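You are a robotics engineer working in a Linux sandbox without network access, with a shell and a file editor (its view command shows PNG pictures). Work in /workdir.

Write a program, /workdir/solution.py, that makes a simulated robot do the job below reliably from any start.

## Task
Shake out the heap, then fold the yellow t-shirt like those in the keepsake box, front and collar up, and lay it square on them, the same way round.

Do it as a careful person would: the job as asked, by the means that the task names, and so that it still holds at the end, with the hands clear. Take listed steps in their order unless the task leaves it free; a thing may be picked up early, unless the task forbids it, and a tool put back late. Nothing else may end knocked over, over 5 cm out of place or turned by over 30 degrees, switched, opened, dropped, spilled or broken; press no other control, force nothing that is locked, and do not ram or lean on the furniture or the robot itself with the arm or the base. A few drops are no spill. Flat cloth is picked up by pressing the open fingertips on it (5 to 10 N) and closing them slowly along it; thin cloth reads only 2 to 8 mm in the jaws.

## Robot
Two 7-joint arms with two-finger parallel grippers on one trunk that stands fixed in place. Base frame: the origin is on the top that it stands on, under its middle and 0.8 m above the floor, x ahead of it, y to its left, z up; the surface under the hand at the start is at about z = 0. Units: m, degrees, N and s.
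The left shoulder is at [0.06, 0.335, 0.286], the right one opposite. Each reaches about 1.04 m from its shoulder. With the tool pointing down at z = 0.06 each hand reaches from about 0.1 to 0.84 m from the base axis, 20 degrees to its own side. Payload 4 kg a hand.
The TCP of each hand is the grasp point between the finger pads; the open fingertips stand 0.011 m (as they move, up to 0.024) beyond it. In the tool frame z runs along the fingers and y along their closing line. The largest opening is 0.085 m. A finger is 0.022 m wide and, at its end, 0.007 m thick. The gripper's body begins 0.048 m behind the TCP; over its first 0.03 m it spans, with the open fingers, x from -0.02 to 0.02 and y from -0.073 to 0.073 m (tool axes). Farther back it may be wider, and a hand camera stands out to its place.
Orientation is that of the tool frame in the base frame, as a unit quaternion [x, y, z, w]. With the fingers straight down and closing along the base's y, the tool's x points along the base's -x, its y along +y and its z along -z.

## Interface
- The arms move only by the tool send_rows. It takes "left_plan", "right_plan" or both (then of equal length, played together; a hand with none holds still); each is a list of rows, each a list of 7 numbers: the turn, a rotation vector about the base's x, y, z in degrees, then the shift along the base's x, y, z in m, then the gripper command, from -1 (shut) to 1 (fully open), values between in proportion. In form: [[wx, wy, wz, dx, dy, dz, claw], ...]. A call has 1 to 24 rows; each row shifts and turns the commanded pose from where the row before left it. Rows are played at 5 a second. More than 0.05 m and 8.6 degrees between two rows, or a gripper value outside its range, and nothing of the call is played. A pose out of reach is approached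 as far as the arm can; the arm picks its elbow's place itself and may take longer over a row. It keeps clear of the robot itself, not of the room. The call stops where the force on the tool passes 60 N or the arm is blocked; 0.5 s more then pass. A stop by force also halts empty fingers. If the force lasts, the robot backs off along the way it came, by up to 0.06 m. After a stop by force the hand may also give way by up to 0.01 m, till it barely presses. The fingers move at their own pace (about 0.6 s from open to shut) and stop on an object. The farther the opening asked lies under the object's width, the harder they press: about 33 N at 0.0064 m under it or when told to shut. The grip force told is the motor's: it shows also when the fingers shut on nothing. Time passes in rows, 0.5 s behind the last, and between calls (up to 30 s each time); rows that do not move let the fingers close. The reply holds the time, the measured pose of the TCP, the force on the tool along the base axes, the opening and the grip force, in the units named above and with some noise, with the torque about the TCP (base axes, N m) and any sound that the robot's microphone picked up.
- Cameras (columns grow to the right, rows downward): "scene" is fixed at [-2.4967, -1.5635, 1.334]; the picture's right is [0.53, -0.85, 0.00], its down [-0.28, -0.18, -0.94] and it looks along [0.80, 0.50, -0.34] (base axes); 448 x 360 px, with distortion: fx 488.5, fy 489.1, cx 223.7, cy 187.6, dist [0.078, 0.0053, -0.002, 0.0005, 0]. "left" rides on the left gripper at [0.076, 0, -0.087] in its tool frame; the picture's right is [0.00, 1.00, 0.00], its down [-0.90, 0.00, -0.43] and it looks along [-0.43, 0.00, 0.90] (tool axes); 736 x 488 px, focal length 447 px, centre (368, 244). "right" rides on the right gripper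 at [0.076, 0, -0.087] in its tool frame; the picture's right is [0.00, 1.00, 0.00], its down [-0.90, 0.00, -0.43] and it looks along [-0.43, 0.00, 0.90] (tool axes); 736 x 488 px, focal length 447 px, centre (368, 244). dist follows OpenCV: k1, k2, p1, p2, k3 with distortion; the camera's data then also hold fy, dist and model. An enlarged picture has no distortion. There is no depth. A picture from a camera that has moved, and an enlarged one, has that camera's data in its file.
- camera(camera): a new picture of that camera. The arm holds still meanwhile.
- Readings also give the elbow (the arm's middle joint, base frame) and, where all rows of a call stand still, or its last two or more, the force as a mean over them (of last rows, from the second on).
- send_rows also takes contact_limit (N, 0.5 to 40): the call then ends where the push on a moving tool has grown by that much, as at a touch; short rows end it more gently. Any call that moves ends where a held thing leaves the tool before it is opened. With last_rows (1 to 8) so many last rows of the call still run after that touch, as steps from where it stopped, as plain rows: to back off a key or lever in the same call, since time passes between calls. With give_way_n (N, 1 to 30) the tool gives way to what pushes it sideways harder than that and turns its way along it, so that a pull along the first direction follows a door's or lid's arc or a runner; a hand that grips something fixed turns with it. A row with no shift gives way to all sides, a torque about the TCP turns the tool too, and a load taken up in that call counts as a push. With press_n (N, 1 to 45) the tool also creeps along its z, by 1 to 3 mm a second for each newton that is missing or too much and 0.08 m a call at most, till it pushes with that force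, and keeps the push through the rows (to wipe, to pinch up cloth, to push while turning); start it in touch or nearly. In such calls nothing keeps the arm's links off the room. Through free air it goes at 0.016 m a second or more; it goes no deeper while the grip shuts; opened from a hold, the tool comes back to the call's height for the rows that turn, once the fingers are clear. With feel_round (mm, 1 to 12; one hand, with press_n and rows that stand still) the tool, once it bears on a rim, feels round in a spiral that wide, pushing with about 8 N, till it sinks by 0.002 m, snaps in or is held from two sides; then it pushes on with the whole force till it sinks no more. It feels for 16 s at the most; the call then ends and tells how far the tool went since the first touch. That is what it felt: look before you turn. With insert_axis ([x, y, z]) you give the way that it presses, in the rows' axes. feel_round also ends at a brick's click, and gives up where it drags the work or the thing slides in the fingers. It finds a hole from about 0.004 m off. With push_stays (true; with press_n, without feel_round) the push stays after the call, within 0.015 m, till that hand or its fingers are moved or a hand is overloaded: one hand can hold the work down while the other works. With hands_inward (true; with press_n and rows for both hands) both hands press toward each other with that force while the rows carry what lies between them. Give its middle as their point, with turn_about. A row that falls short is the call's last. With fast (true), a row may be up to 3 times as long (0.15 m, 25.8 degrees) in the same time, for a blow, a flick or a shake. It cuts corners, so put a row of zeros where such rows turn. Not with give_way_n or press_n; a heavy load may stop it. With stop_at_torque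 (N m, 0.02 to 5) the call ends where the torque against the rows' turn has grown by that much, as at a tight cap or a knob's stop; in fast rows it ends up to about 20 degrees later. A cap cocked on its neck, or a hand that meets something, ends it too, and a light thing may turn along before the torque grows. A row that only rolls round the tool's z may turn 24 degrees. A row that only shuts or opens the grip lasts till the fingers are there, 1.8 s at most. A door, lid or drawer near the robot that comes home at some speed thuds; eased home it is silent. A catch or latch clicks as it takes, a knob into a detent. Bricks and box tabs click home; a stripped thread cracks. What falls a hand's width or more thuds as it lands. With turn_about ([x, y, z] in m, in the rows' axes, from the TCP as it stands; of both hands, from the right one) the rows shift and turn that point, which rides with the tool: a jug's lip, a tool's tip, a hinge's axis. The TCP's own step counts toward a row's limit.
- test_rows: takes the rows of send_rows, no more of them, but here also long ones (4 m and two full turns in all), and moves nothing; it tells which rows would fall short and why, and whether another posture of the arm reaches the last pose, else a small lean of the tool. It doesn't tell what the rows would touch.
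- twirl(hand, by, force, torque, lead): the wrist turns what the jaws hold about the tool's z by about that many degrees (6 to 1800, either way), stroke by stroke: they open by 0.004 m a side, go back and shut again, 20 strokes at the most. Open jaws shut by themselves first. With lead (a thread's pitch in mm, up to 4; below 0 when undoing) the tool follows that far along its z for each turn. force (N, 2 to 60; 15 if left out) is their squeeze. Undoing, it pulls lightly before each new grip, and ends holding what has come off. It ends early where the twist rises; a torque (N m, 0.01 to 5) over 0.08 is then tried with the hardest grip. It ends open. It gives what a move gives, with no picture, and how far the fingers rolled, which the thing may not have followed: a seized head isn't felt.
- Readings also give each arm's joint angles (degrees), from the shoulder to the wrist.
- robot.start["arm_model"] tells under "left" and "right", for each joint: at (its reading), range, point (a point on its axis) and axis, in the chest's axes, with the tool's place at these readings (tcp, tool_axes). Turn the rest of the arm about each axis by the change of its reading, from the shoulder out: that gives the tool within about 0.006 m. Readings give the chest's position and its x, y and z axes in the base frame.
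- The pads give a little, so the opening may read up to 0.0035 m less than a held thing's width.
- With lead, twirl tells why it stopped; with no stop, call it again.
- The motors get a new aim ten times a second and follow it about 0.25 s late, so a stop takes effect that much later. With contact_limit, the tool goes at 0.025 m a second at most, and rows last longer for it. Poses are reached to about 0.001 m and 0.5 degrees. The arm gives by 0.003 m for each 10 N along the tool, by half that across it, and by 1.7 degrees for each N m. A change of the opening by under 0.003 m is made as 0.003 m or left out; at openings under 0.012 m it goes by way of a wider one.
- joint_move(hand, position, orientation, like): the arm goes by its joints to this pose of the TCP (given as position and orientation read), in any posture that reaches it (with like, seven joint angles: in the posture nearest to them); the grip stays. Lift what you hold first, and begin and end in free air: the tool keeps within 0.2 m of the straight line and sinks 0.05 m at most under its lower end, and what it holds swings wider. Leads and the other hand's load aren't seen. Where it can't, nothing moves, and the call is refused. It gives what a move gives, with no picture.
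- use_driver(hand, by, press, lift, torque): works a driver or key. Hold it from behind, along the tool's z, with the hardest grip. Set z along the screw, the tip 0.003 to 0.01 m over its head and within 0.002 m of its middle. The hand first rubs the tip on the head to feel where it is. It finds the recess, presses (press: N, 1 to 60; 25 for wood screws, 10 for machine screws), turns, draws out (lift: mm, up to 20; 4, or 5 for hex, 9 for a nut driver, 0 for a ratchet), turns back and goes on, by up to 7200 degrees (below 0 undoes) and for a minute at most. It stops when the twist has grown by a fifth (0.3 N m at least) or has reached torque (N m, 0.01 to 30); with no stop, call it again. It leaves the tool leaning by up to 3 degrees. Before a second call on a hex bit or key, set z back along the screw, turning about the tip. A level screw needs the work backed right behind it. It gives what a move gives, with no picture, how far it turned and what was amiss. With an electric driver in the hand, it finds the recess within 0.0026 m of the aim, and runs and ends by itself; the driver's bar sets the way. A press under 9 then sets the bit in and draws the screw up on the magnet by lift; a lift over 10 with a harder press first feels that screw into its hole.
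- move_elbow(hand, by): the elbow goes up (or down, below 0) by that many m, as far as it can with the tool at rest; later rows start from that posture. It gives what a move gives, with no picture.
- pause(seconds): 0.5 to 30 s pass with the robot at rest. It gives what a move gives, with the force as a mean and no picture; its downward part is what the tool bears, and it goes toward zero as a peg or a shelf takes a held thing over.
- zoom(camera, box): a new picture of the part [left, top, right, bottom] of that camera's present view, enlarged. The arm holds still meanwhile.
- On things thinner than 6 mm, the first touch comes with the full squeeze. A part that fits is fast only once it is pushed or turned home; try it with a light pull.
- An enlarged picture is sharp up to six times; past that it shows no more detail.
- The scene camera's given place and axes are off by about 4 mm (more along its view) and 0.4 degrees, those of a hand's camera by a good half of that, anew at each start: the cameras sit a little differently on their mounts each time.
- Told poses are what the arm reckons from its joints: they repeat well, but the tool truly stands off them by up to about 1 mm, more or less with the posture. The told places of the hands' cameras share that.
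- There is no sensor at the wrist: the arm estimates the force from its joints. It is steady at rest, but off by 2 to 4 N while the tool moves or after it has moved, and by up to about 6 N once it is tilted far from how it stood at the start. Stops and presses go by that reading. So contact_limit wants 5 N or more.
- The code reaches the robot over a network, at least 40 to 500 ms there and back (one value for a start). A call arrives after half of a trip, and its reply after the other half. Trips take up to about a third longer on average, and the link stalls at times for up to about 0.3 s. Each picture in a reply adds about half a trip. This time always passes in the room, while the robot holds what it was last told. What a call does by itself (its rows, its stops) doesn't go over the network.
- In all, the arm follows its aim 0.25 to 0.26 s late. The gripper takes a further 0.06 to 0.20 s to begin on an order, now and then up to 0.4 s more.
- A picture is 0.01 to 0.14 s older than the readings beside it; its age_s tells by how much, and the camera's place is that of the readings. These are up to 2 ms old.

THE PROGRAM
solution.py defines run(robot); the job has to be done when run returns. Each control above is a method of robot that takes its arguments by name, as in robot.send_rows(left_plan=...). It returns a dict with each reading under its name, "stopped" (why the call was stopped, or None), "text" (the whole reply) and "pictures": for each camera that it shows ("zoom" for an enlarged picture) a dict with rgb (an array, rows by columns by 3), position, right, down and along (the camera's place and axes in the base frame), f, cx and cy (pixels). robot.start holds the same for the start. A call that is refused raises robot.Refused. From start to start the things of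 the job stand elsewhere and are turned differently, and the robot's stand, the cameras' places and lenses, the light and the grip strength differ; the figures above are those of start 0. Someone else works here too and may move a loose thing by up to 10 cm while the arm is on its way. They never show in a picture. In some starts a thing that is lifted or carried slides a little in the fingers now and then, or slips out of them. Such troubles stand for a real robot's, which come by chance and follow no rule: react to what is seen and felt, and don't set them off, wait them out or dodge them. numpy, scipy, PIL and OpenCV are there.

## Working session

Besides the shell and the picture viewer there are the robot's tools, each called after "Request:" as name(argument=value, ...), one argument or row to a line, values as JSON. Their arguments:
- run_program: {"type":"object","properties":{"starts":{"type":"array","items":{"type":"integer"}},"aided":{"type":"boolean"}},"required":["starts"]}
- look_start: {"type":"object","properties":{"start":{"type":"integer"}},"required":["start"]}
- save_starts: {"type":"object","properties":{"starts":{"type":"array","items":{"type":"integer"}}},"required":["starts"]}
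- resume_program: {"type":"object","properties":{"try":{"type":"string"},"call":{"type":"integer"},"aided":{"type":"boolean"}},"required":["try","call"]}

Start 0 reads:
t: 0.0
left_position: [0.4432, 0.527, 0.275]
left_orientation: [0.001, 1.0, 0.001, -0.001]
left_contact_force: [0.0, 0.2, 0.1]
left_moment: [-0.03, 0.01, 0.0]
left_finger_gap: 0.0852
left_grip_force: 0.0
left_joint angles: [-1.6, 20.2, 36.0, 91.2, -12.2, 72.7, -140.3]
left_elbow: [0.2078, 0.3412, 0.6791]
right_position: [0.3749, 0.0283, 0.2969]
right_orientation: [0.001, 1.0, 0.002, 0.0]
right_contact_force: [0.0, -0.1, -0.1]
right_moment: [0.04, -0.03, 0.04]
right_finger_gap: 0.0852
right_grip_force: 0.1
right_joint angles: [53.0, 23.6, 7.1, 78.4, -3.0, 78.1, 134.0]
right_elbow: [0.1661, -0.1979, 0.6712]
chest position: [0.0001, -0.0, 0.2857]
chest axes: [[1.0, 0.0, 0.0], [0.0, 1.0, 0.0], [0.0, 0.0, 1.0]]
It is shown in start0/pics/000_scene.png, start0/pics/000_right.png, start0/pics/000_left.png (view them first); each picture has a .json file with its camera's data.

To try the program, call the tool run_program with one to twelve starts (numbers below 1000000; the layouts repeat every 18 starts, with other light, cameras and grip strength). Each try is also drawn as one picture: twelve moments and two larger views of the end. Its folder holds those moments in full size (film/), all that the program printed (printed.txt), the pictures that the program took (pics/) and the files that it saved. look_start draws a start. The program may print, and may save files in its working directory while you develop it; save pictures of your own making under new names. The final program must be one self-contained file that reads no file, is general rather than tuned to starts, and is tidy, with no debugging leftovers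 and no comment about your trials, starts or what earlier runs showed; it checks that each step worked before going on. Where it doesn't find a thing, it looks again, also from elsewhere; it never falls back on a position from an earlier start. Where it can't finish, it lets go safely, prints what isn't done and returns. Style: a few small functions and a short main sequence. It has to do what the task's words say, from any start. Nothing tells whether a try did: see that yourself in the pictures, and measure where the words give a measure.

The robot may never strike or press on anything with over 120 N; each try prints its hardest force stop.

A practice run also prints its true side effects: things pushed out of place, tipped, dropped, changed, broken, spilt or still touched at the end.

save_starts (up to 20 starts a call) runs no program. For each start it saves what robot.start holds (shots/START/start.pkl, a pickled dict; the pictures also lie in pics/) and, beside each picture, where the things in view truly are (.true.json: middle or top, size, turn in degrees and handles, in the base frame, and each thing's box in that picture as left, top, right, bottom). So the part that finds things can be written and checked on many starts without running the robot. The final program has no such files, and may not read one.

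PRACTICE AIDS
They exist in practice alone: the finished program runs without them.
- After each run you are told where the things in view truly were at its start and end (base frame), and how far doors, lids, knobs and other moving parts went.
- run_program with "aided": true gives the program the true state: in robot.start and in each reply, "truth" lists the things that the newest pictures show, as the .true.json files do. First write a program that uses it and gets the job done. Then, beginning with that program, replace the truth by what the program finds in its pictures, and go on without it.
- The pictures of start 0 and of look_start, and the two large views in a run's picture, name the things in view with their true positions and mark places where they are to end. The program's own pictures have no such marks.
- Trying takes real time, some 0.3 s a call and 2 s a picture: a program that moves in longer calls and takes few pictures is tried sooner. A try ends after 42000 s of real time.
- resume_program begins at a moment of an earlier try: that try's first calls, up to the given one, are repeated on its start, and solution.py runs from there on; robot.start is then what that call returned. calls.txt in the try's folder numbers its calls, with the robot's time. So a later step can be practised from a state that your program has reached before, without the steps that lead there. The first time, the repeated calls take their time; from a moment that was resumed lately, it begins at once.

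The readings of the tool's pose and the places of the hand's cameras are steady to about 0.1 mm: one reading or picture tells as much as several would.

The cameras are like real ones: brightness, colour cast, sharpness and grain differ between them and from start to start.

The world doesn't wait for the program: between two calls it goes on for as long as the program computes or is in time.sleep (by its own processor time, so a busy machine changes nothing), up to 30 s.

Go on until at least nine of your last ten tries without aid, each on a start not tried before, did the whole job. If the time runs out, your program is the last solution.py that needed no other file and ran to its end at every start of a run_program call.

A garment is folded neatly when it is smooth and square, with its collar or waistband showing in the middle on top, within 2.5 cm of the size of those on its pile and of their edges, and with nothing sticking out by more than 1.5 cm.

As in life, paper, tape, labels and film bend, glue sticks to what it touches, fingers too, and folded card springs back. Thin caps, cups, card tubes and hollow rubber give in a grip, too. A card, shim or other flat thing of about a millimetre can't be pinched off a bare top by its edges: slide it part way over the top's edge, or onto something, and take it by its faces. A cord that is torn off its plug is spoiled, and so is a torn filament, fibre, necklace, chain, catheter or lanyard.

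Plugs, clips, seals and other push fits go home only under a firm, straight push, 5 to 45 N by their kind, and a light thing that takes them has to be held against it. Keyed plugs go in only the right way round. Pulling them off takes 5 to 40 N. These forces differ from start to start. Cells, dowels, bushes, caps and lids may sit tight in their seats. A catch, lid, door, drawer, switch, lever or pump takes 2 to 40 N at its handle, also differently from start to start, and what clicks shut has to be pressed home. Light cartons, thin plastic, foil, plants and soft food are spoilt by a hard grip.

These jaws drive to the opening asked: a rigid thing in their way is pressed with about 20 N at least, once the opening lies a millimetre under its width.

```bash
cd /workdir; ls -laR . | head -50; nproc; free -g; python3 -c "import numpy, scipy, cv2, PIL; print(numpy.__version__, scipy.__version__, cv2.__version__, PIL.__version__)"; cat start0/pics/*.json
```

```text
.:
total 16
drwxr-xr-x  4 agent agent 4096 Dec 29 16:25 .
drwxr-xr-x 22 root  root  4096 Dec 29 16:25 ..
drwxr-xr-x  2 agent agent 4096 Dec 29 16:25 pics
drwxr-xr-x  3 agent agent 4096 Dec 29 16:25 start0

./pics:
total 8
drwxr-xr-x 2 agent agent 4096 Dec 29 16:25 .
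drwxr-xr-x 4 agent agent 4096 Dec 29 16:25 ..

./start0:
total 12
drwxr-xr-x 3 agent agent 4096 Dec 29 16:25 .
drwxr-xr-x 4 agent agent 4096 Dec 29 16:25 ..
drwxr-xr-x 2 agent agent 4096 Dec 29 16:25 pics

./start0/pics:
total 1184
drwxr-xr-x 2 agent agent   4096 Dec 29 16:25 .
drwxr-xr-x 3 agent agent   4096 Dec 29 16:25 ..
-rw-r--r-- 1 agent agent    193 Jan  1  1970 000_left.json
-rw-r--r-- 1 agent agent 553417 Jan  1  1970 000_left.png
-rw-r--r-- 1 agent agent    195 Jan  1  1970 000_right.json
-rw-r--r-- 1 agent agent 374242 Jan  1  1970 000_right.png
-rw-r--r-- 1 agent agent    272 Jan  1  1970 000_scene.json
-rw-r--r-- 1 agent agent 254897 Jan  1  1970 000_scene.png
2
               total        used        free      shared  buff/cache   available
Mem:               3           0           3           0           0           3
Swap:              0           0           0
2.3.5 1.16.1 4.12.0 12.3.0
{"position": [0.3675, 0.526, 0.3619], "right": [0.0015, 1.0, 0.0018], "down": [0.9027, -0.0022, 0.4303], "along": [0.4303, 0.001, -0.9027], "f": 446.7, "cx": 368.0, "cy": 244.0, "age_s": 0.093}{"position": [0.2987, 0.0274, 0.3841], "right": [0.0007, 1.0, 0.0027], "down": [0.9027, -0.0018, 0.4304], "along": [0.4304, 0.0021, -0.9027], "f": 446.7, "cx": 368.0, "cy": 244.0, "age_s": 0.093}{"position": [-2.4967, -1.5635, 1.334], "right": [0.5329, -0.8462, 0.0], "down": [-0.284, -0.1788, -0.942], "along": [0.7971, 0.502, -0.3356], "f": 488.5, "cx": 223.7, "cy": 187.6, "fy": 489.1, "dist": [0.078, 0.0053, -0.002, 0.0005, 0], "model": "radial", "age_s": 0.107}
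```

View /workdir/start0/pics/000_scene.png

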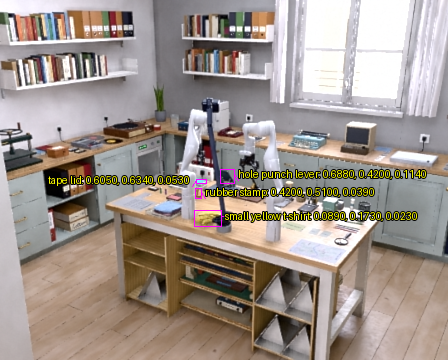

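View /workdir/start0/pics/000_right.png

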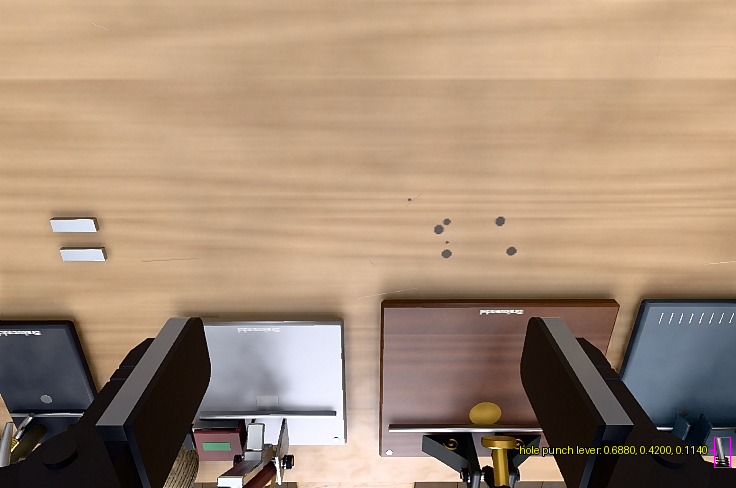

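View /workdir/start0/pics/000_left.png

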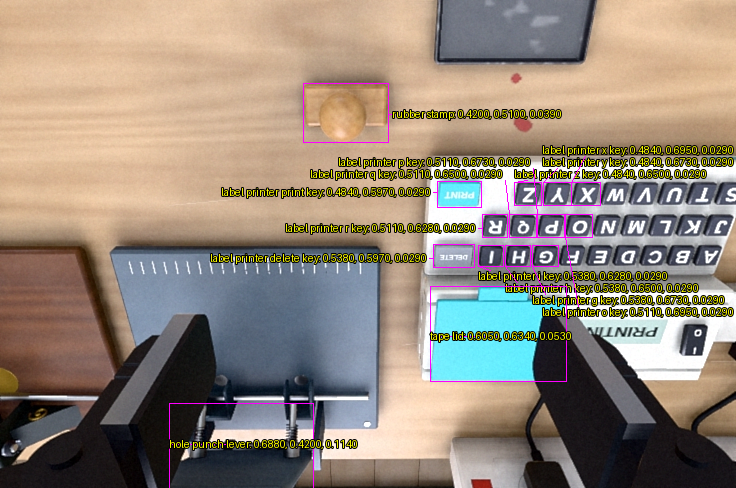

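Request:
save_starts(
  starts=[0,1,2,3,4,5,6,7,8,9,10,11,12,13,14,15,16,17],
)

```text
shots/0: start.pkl, pics/000_scene.true.json, pics/000_right.true.json, pics/000_left.true.json
shots/1: start.pkl, pics/000_scene.true.json, pics/000_right.true.json, pics/000_left.true.json
shots/2: start.pkl, pics/000_scene.true.json, pics/000_right.true.json, pics/000_left.true.json
shots/3: start.pkl, pics/000_scene.true.json, pics/000_right.true.json, pics/000_left.true.json
shots/4: start.pkl, pics/000_scene.true.json, pics/000_right.true.json, pics/000_left.true.json
shots/5: start.pkl, pics/000_scene.true.json, pics/000_right.true.json, pics/000_left.true.json
shots/6: start.pkl, pics/000_scene.true.json, pics/000_right.true.json, pics/000_left.true.json
shots/7: start.pkl, pics/000_scene.true.json, pics/000_right.true.json, pics/000_left.true.json
shots/8: start.pkl, pics/000_scene.true.json, pics/000_right.true.json, pics/000_left.true.json
shots/9: start.pkl, pics/000_scene.true.json, pics/000_right.true.json, pics/000_left.true.json
shots/10: start.pkl, pics/000_scene.true.json, pics/000_right.true.json, pics/000_left.true.json
shots/11: start.pkl, pics/000_scene.true.json, pics/000_right.true.json, pics/000_left.true.json
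shots/12: start.pkl, pics/000_scene.true.json, pics/000_right.true.json, pics/000_left.true.json
shots/13: start.pkl, pics/000_scene.true.json, pics/000_right.true.json, pics/000_left.true.json
shots/14: start.pkl, pics/000_scene.true.json, pics/000_right.true.json, pics/000_left.true.json
shots/15: start.pkl, pics/000_scene.true.json, pics/000_right.true.json, pics/000_left.true.json
shots/16: start.pkl, pics/000_scene.true.json, pics/000_right.true.json, pics/000_left.true.json
shots/17: start.pkl, pics/000_scene.true.json, pics/000_right.true.json, pics/000_left.true.json
```

Request:
look_start(
  start=1,
)

```text
t: 0.0
left_position: [0.4536, -0.0739, 0.3634]
left_orientation: [0.0, 1.0, 0.0, 0.0]
left_contact_force: [-0.1, 0.0, 0.2]
left_moment: [0.0, -0.01, 0.0]
left_finger_gap: 0.0851
left_grip_force: 0.0
left_joint angles: [48.7, 37.0, 8.1, 43.7, -5.0, 99.6, 137.0]
left_elbow: [0.232, 0.1429, 0.6209]
right_position: [0.4193, -0.519, 0.3349]
right_orientation: [0.001, 1.0, 0.001, 0.0]
right_contact_force: [0.0, 0.0, 0.0]
right_moment: [0.0, -0.01, -0.01]
right_finger_gap: 0.0851
right_grip_force: 0.2
right_joint angles: [-0.3, 14.3, 36.4, 87.2, -8.6, 81.4, -142.9]
right_elbow: [0.1671, -0.3371, 0.693]
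chest position: [0.0001, -0.0001, 0.2857]
chest axes: [[1.0, -0.0002, 0.0], [0.0002, 1.0, 0.0], [0.0, 0.0, 1.0]]
pictures: runs/002_start1/pics/000_scene.png, runs/002_start1/pics/000_right.png, runs/002_start1/pics/000_left.png
```

```bash
cd /workdir; ls -R shots/0 runs; python3 - <<'E'
import json,pickle
for s in [0,1]:
    for c in ['scene','left','right']:
        d=json.load(open(f'shots/{s}/pics/000_{c}.true.json'))
        print(s,c,json.dumps(d)[:3000])
d=pickle.load(open('shots/0/start.pkl','rb'))
for k,v in d.items():
    if k!='pictures': print(k,v)
print({k:{a:(b if a!='rgb' else b.shape) for a,b in v.items()} for k,v in d['pictures'].items()})
E
```

```text
runs:
002_start1

runs/002_start1:
pics

runs/002_start1/pics:
000_left.json
000_left.png
000_right.json
000_right.png
000_scene.json
000_scene.png

shots/0:
pics
start.pkl

shots/0/pics:
000_left.json
000_left.png
000_left.true.json
000_right.json
000_right.png
000_right.true.json
000_scene.json
000_scene.png
000_scene.true.json
0 scene {"time_s": 0.0, "things": [{"name": "small yellow t-shirt", "centre": [0.089, 0.173, 0.023], "corners": [[-0.025, 0.152, 0.013], [0.171, 0.085, 0.005], [0.155, 0.271, 0.004], [-0.002, 0.242, 0.023]], "top_z": 0.06, "own_corners": [[0.163, 0.227, 0.002], [0.075, 0.253, 0.015], [0.003, 0.232, 0.011], [0.161, 0.094, 0.001]], "lies_open": 0.24, "neck": [-0.023, 0.161, 0.015], "box": [194, 210, 221, 226]}, {"name": "rubber stamp", "centre": [0.42, 0.51, 0.039], "size": [0.062, 0.032, 0.078], "yaw": 90.0, "tilt": 0, "foot_top_z": [0.0, 0.078], "handles": [[0.42, 0.51, 0.061]], "box": [195, 188, 201, 198]}, {"name": "label printer print key", "centre": [0.484, 0.597, 0.029], "handles": [[0.484, 0.597, 0.032]], "moves": "slides", "axis": [0.0, 0.0, -1.0], "now": -0.0, "shut_open":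 [0.0, 0.003]}, {"name": "label printer delete key", "centre": [0.538, 0.597, 0.029], "handles": [[0.538, 0.597, 0.032]], "moves": "slides", "axis": [0.0, 0.0, -1.0], "now": -0.0, "shut_open": [0.0, 0.003]}, {"name": "label printer r key", "centre": [0.511, 0.628, 0.029], "handles": [[0.511, 0.628, 0.032]], "moves": "slides", "axis": [0.0, 0.0, -1.0], "now": -0.0, "shut_open": [0.0, 0.003]}, {"name": "label printer z key", "centre": [0.484, 0.65, 0.029], "handles": [[0.484, 0.65, 0.032]], "moves": "slides", "axis": [0.0, 0.0, -1.0], "now": -0.0, "shut_open": [0.0, 0.003]}, {"name": "label printer i key", "centre": [0.538, 0.628, 0.029], "handles": [[0.538, 0.628, 0.032]], "moves": "slides", "axis": [0.0, 0.0, -1.0], "now": -0.0, "shut_open": [0.0, 0.003]}, {"name": "label printer q key", "centre": [0.511, 0.65, 0.029], "handles": [[0.511, 0.65, 0.032]], "moves": "slides", "axis": [0.0, 0.0, -1.0], "now": -0.0, "shut_open": [0.0, 0.003]}, {"name": "label printer y key", "centre": [0.484, 0.673, 0.029], "handles": [[0.484, 0.673, 0.032]], "moves": "slides", "axis": [0.0, 0.0, -1.0], "now": -0.0, "shut_open": [0.0, 0.003]}, {"name": "label printer h key", "centre": [0.538, 0.65, 0.029], "handles": [[0.538, 0.65, 0.032]], "moves": "slides", "axis": [0.0, 0.0, -1.0], "now": -0.0, "shut_open": [0.0, 0.003]}, {"name": "label printer p key", "centre": [0.511, 0.673, 0.029], "handles": [[0.511, 0.673, 0.032]], "moves": "slides", "axis": [0.0, 0.0, -1.0], "now": -0.0, "shut_open": [0.0, 0.003]}, {"name": "tape lid", "centre": [0.605, 0.634, 0.053], "handles": [[0.558, 0.635, 0.053]], "moves": "turns", "axis": [0.0, 1.0, 0.0], "pivot": [0.65, 0.7, 0.052], "now": -0.0, "shut_open": [0.0, 105.0], "box": [196, 179, 206, 183]}, {"name": "label printer x key", "centre": [0.484, 0.695, 0.029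], "handles": [[0.484, 0.695, 0.032]], "moves": "slides", "axis": [0.0, 0.0, -1.0], "now": -0.0, "shut_open": [0.0, 0.003]}, {"name": "label printer g key", "centre": [0.538, 0.673, 0.029], "handles": [[0.538, 0.673, 0.032]], "moves": "slides", "axis": [0.0, 0.0, -1.0], "now": -0.0, "shut_open": [0.0, 0.003]}, {"name": "label printer o key", "centre": [0.511, 0.695, 0.029], "handles": [[0.511, 0.695, 0.032]],
0 left {"time_s": 0.0, "things": [{"name": "small yellow t-shirt", "centre": [0.089, 0.173, 0.023], "corners": [[-0.025, 0.152, 0.013], [0.171, 0.085, 0.005], [0.155, 0.271, 0.004], [-0.002, 0.242, 0.023]], "top_z": 0.06, "own_corners": [[0.163, 0.227, 0.002], [0.075, 0.253, 0.015], [0.003, 0.232, 0.011], [0.161, 0.094, 0.001]], "lies_open": 0.24, "neck": [-0.023, 0.161, 0.015]}, {"name": "rubber stamp", "centre": [0.42, 0.51, 0.039], "size": [0.062, 0.032, 0.078], "yaw": 90.0, "tilt": 0, "foot_top_z": [0.0, 0.078], "handles": [[0.42, 0.51, 0.061]], "box": [303, 83, 388, 142]}, {"name": "label printer print key", "centre": [0.484, 0.597, 0.029], "handles": [[0.484, 0.597, 0.032]], "moves": "slides", "axis": [0.0, 0.0, -1.0], "now": -0.0, "shut_open": [0.0, 0.003], "box": [437, 181, 481, 207]}, {"name": "label printer delete key", "centre": [0.538, 0.597, 0.029], "handles": [[0.538, 0.597, 0.032]], "moves": "slides", "axis": [0.0, 0.0, -1.0], "now": -0.0, "shut_open": [0.0, 0.003], "box": [433, 244, 474, 267]}, {"name": "label printer r key", "centre": [0.511, 0.628, 0.029], "handles": [[0.511, 0.628, 0.032]], "moves": "slides", "axis": [0.0, 0.0, -1.0], "now": -0.0, "shut_open": [0.0, 0.003], "box": [482, 214, 507, 237]}, {"name": "label printer z key", "centre": [0.484, 0.65, 0.029], "handles": [[0.484, 0.65, 0.032]], "moves": "slides", "axis": [0.0, 0.0, -1.0], "now":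 -0.0, "shut_open": [0.0, 0.003], "box": [514, 182, 541, 205]}, {"name": "label printer i key", "centre": [0.538, 0.628, 0.029], "handles": [[0.538, 0.628, 0.032]], "moves": "slides", "axis": [0.0, 0.0, -1.0], "now": -0.0, "shut_open": [0.0, 0.003], "box": [478, 245, 503, 266]}, {"name": "label printer q key", "centre": [0.511, 0.65, 0.029], "handles": [[0.511, 0.65, 0.032]], "moves": "slides", "axis": [0.0, 0.0, -1.0], "now": -0.0, "shut_open": [0.0, 0.003], "box": [509, 214, 536, 237]}, {"name": "label printer y key", "centre": [0.484, 0.673, 0.029], "handles": [[0.484, 0.673, 0.032]], "moves": "slides", "axis": [0.0, 0.0, -1.0], "now": -0.0, "shut_open": [0.0, 0.003], "box": [543, 182, 571, 205]}, {"name": "label printer h key", "centre": [0.538, 0.65, 0.029], "handles": [[0.538, 0.65, 0.032]], "moves": "slides", "axis": [0.0, 0.0, -1.0], "now": -0.0, "shut_open": [0.0, 0.003], "box": [505, 245, 530, 266]}, {"name": "label printer p key", "centre": [0.511, 0.673, 0.029], "handles": [[0.511, 0.673, 0.032]], "moves": "slides", "axis": [0.0, 0.0, -1.0], "now": -0.0, "shut_open": [0.0, 0.003], "box": [537, 214, 564, 237]}, {"name": "tape lid", "centre": [0.605, 0.634, 0.053], "handles": [[0.558, 0.635, 0.053]], "moves": "turns", "axis": [0.0, 1.0, 0.0], "pivot": [0.65, 0.7, 0.052], "now": -0.0, "shut_open": [0.0, 105.0], "box": [430, 286, 566, 381]}, {"name": "label printer x key", "centre": [0.484, 0.695, 0.029], "handles": [[0.484, 0.695, 0.032]], "moves": "slides", "axis": [0.0, 0.0, -1.0], "now": -0.0, "shut_open": [0.0, 0.003], "box": [571, 182, 600, 205]}, {"name": "label printer g k
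0 right {"time_s": 0.0, "things": [{"name": "small yellow t-shirt", "centre": [0.089, 0.173, 0.023], "corners": [[-0.025, 0.152, 0.013], [0.171, 0.085, 0.005], [0.155, 0.271, 0.004], [-0.002, 0.242, 0.023]], "top_z": 0.06, "own_corners": [[0.163, 0.227, 0.002], [0.075, 0.253, 0.015], [0.003, 0.232, 0.011], [0.161, 0.094, 0.001]], "lies_open": 0.24, "neck": [-0.023, 0.161, 0.015]}, {"name": "rubber stamp", "centre": [0.42, 0.51, 0.039], "size": [0.062, 0.032, 0.078], "yaw": 90.0, "tilt": 0, "foot_top_z": [0.0, 0.078], "handles": [[0.42, 0.51, 0.061]]}, {"name": "label printer print key", "centre": [0.484, 0.597, 0.029], "handles": [[0.484, 0.597, 0.032]], "moves": "slides", "axis": [0.0, 0.0, -1.0], "now": -0.0, "shut_open": [0.0, 0.003]}, {"name": "label printer delete key", "centre": [0.538, 0.597, 0.029], "handles": [[0.538, 0.597, 0.032]], "moves": "slides", "axis": [0.0, 0.0, -1.0], "now": -0.0, "shut_open": [0.0, 0.003]}, {"name": "label printer r key", "centre": [0.511, 0.628, 0.029], "handles": [[0.511, 0.628, 0.032]], "moves": "slides", "axis": [0.0, 0.0, -1.0], "now": -0.0, "shut_open": [0.0, 0.003]}, {"name": "label printer z key", "centre": [0.484, 0.65, 0.029], "handles": [[0.484, 0.65, 0.032]], "moves": "slides", "axis": [0.0, 0.0, -1.0], "now": -0.0, "shut_open": [0.0, 0.003]}, {"name": "label printer i key", "centre": [0.538, 0.628, 0.029], "handles": [[0.538, 0.628, 0.032]], "moves": "slides", "axis": [0.0, 0.0, -1.0], "now": -0.0, "shut_open": [0.0, 0.003]}, {"name": "label printer q key", "centre": [0.511, 0.65, 0.029], "handles": [[0.511, 0.65, 0.032]], "moves": "slides", "axis": [0.0, 0.0, -1.0], "now": -0.0, "shut_open": [0.0, 0.003]}, {"name": "label printer y key", "centre": [0.484, 0.673, 0.029], "handles": [[0.484, 0.673, 0.032]], "moves": "slides",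 "axis": [0.0, 0.0, -1.0], "now": -0.0, "shut_open": [0.0, 0.003]}, {"name": "label printer h key", "centre": [0.538, 0.65, 0.029], "handles": [[0.538, 0.65, 0.032]], "moves": "slides", "axis": [0.0, 0.0, -1.0], "now": -0.0, "shut_open": [0.0, 0.003]}, {"name": "label printer p key", "centre": [0.511, 0.673, 0.029], "handles": [[0.511, 0.673, 0.032]], "moves": "slides", "axis": [0.0, 0.0, -1.0], "now": -0.0, "shut_open": [0.0, 0.003]}, {"name": "tape lid", "centre": [0.605, 0.634, 0.053], "handles": [[0.558, 0.635, 0.053]], "moves": "turns", "axis": [0.0, 1.0, 0.0], "pivot": [0.65, 0.7, 0.052], "now": -0.0, "shut_open": [0.0, 105.0]}, {"name": "label printer x key", "centre": [0.484, 0.695, 0.029], "handles": [[0.484, 0.695, 0.032]], "moves": "slides", "axis": [0.0, 0.0, -1.0], "now": -0.0, "shut_open": [0.0, 0.003]}, {"name": "label printer g key", "centre": [0.538, 0.673, 0.029], "handles": [[0.538, 0.673, 0.032]], "moves": "slides", "axis": [0.0, 0.0, -1.0], "now": -0.0, "shut_open": [0.0, 0.003]}, {"name": "label printer o key", "centre": [0.511, 0.695, 0.029], "handles": [[0.511, 0.695, 0.032]], "moves": "slides", "axis": [0.0, 0.0, -1.0], "now": -0.0, "shut_open": [0.0, 0.003]}, 
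1 scene {"time_s": 0.0, "things": [{"name": "small yellow t-shirt", "centre": [0.011, -0.164, 0.023], "corners": [[0.099, -0.237, 0.024], [0.112, -0.134, 0.003], [-0.068, -0.072, 0.005], [-0.053, -0.271, 0.014]], "top_z": 0.06, "own_corners": [[-0.065, -0.214, 0.002], [0.021, -0.244, 0.015], [0.094, -0.226, 0.011], [-0.058, -0.082, 0.001]], "lies_open": 0.24, "neck": [0.123, -0.157, 0.015], "box": [177, 224, 223, 250]}]}
1 left {"time_s": 0.0, "things": [{"name": "small yellow t-shirt", "centre": [0.011, -0.164, 0.023], "corners": [[0.099, -0.237, 0.024], [0.112, -0.134, 0.003], [-0.068, -0.072, 0.005], [-0.053, -0.271, 0.014]], "top_z": 0.06, "own_corners": [[-0.065, -0.214, 0.002], [0.021, -0.244, 0.015], [0.094, -0.226, 0.011], [-0.058, -0.082, 0.001]], "lies_open": 0.24, "neck": [0.123, -0.157, 0.015]}]}
1 right {"time_s": 0.0, "things": [{"name": "small yellow t-shirt", "centre": [0.011, -0.164, 0.023], "corners": [[0.099, -0.237, 0.024], [0.112, -0.134, 0.003], [-0.068, -0.072, 0.005], [-0.053, -0.271, 0.014]], "top_z": 0.06, "own_corners": [[-0.065, -0.214, 0.002], [0.021, -0.244, 0.015], [0.094, -0.226, 0.011], [-0.058, -0.082, 0.001]], "lies_open": 0.24, "neck": [0.123, -0.157, 0.015]}]}
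stopped None
text t: 0.0
left_position: [0.4432, 0.527, 0.275]
left_orientation: [0.001, 1.0, 0.001, -0.001]
left_contact_force: [0.0, 0.2, 0.1]
left_moment: [-0.03, 0.01, 0.0]
left_finger_gap: 0.0852
left_grip_force: 0.0
left_joint angles: [-1.6, 20.2, 36.0, 91.2, -12.2, 72.7, -140.3]
left_elbow: [0.2078, 0.3412, 0.6791]
right_position: [0.3749, 0.0283, 0.2969]
right_orientation: [0.001, 1.0, 0.002, 0.0]
right_contact_force: [0.0, -0.1, -0.1]
right_moment: [0.04, -0.03, 0.04]
right_finger_gap: 0.0852
right_grip_force: 0.1
right_joint angles: [53.0, 23.6, 7.1, 78.4, -3.0, 78.1, 134.0]
right_elbow: [0.1661, -0.1979, 0.6712]
chest position: [0.0001, -0.0, 0.2857]
chest axes: [[1.0, 0.0, 0.0], [0.0, 1.0, 0.0], [0.0, 0.0, 1.0]]
t 0.0
left_position [0.4432, 0.527, 0.275]
left_orientation [0.001, 1.0, 0.001, -0.001]
left_contact_force [0.0, 0.2, 0.1]
left_moment [-0.03, 0.01, 0.0]
left_finger_gap 0.0852
left_grip_force 0.0
left_joint angles [-1.6, 20.2, 36.0, 91.2, -12.2, 72.7, -140.3]
left_elbow [0.2078, 0.3412, 0.6791]
right_position [0.3749, 0.0283, 0.2969]
right_orientation [0.001, 1.0, 0.002, 0.0]
right_contact_force [0.0, -0.1, -0.1]
right_moment [0.04, -0.03, 0.04]
right_finger_gap 0.0852
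right_grip_force 0.1
right_joint angles [53.0, 23.6, 7.1, 78.4, -3.0, 78.1, 134.0]
right_elbow [0.1661, -0.1979, 0.6712]
chest position [0.0001, -0.0, 0.2857]
chest axes [[1.0, 0.0, 0.0], [0.0, 1.0, 0.0], [0.0, 0.0, 1.0]]
arm_model {'left': {'at': [-1.58, 20.18, 36.04, 91.15, -12.16, 72.65, -140.32], 'range': [[-175.0, 175.0], [-126.0, 126.0], [-175.0, 175.0], [2.0, 145.0], [-175.0, 175.0], [-117.0, 117.0], [-175.0, 175.0]], 'point': [[0.06, 0.33, -0.1283], [0.0599, 0.3354, 0.0], [0.1322, 0.3437, 0.1975], [0.2085, 0.3407, 0.3937], [0.3654, 0.4625, 0.3303], [0.4434, 0.5269, 0.2987], [0.4433, 0.527, 0.1313]], 'axis': [[0.0, 0.0, -1.0], [-0.0275, 0.9996, 0.0], [0.3449, 0.0095, 0.9386], [-0.5743, 0.7931, 0.203], [0.7353, 0.6087, -0.2978], [-0.6372, 0.7707, 0.002], [-0.001, 0.0017, -1.0]], 'slides': [False, False, False, False, False, False, False], 'tcp': [0.4432, 0.5272, -0.0108], 'tool_axes': [[-1.0, 0.0017, 0.001], [0.0017, 1.0, 0.0017], [-0.001, 0.0017, -1.0]]}, 'right': {'at': [53.0, 23.57, 7.06, 78.42, -3.02, 78.09, 134.04], 'range': [[-175.0, 175.0], [-126.0, 126.0], [-175.0, 175.0], [2.0, 145.0], [-175.0, 175.0], [-117.0, 117.0], [-175.0, 175.0]], 'point': [[0.06, -0.33, -0.1283], [0.0643, -0.3332, 0.0], [0.12, -0.2699, 0.1929], [0.166, -0.1983, 0.3854], [0.3033, -0.0473, 0.3424], [0.3753, 0.0273, 0.3207], [0.375, 0.0279, 0.1532]], 'axis': [[0.0, 0.0, 1.0], [-0.7987, 0.6018, 0.0], [-0.2407, -0.3194, -0.9165], [-0.7248, 0.6872, -0.0492], [-0.6807, -0.7033, 0.2048], [-0.7182, 0.6958, 0.0024], [0.0006, -0.0028, 1.0]], 'slides': [False, False, False, False, False, False, False], 'tcp': [0.375, 0.0283, 0.0112], 'tool_axes': [[-1.0, 0.0009, 0.0006], [0.0009, 1.0, 0.0028], [-0.0006, 0.0028, -1.0]]}}
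{'scene': {'position': array([-2.4967, -1.5635,  1.334 ]), 'right': array([ 0.5329, -0.8462,  0.    ]), 'down': array([-0.284 , -0.1788, -0.942 ]), 'along': array([ 0.7971,  0.502 , -0.3356]), 'f': 488.5, 'cx': 223.7, 'cy': 187.6, 'fy': 489.1, 'dist': array([ 0.078 ,  0.0053, -0.002 ,  0.0005,  0.    ]), 'model': 'radial', 'age_s': 0.107, 'rgb': (360, 448, 3)}, 'right': {'position': array([0.2987, 0.0274, 0.3841]), 'right': array([7.0e-04, 1.0e+00, 2.7e-03]), 'down': array([ 0.9027, -0.0018,  0.4304]), 'along': array([ 0.4304,  0.0021, -0.9027]), 'f': 446.7, 'cx': 368.0, 'cy': 244.0, 'age_s': 0.093, 'rgb': (488, 736, 3)}, 'left': {'position': array([0.3675, 0.526 , 0.3619]), 'right': array([0.0015, 1.    , 0.0018]), 'down': array([ 0.9027, -0.0022,  0.4303]), 'along': array([ 0.4303,  0.001 , -0.9027]), 'f': 446.7, 'cx': 368.0, 'cy': 244.0, 'age_s': 0.093, 'rgb': (488, 736, 3)}}
```

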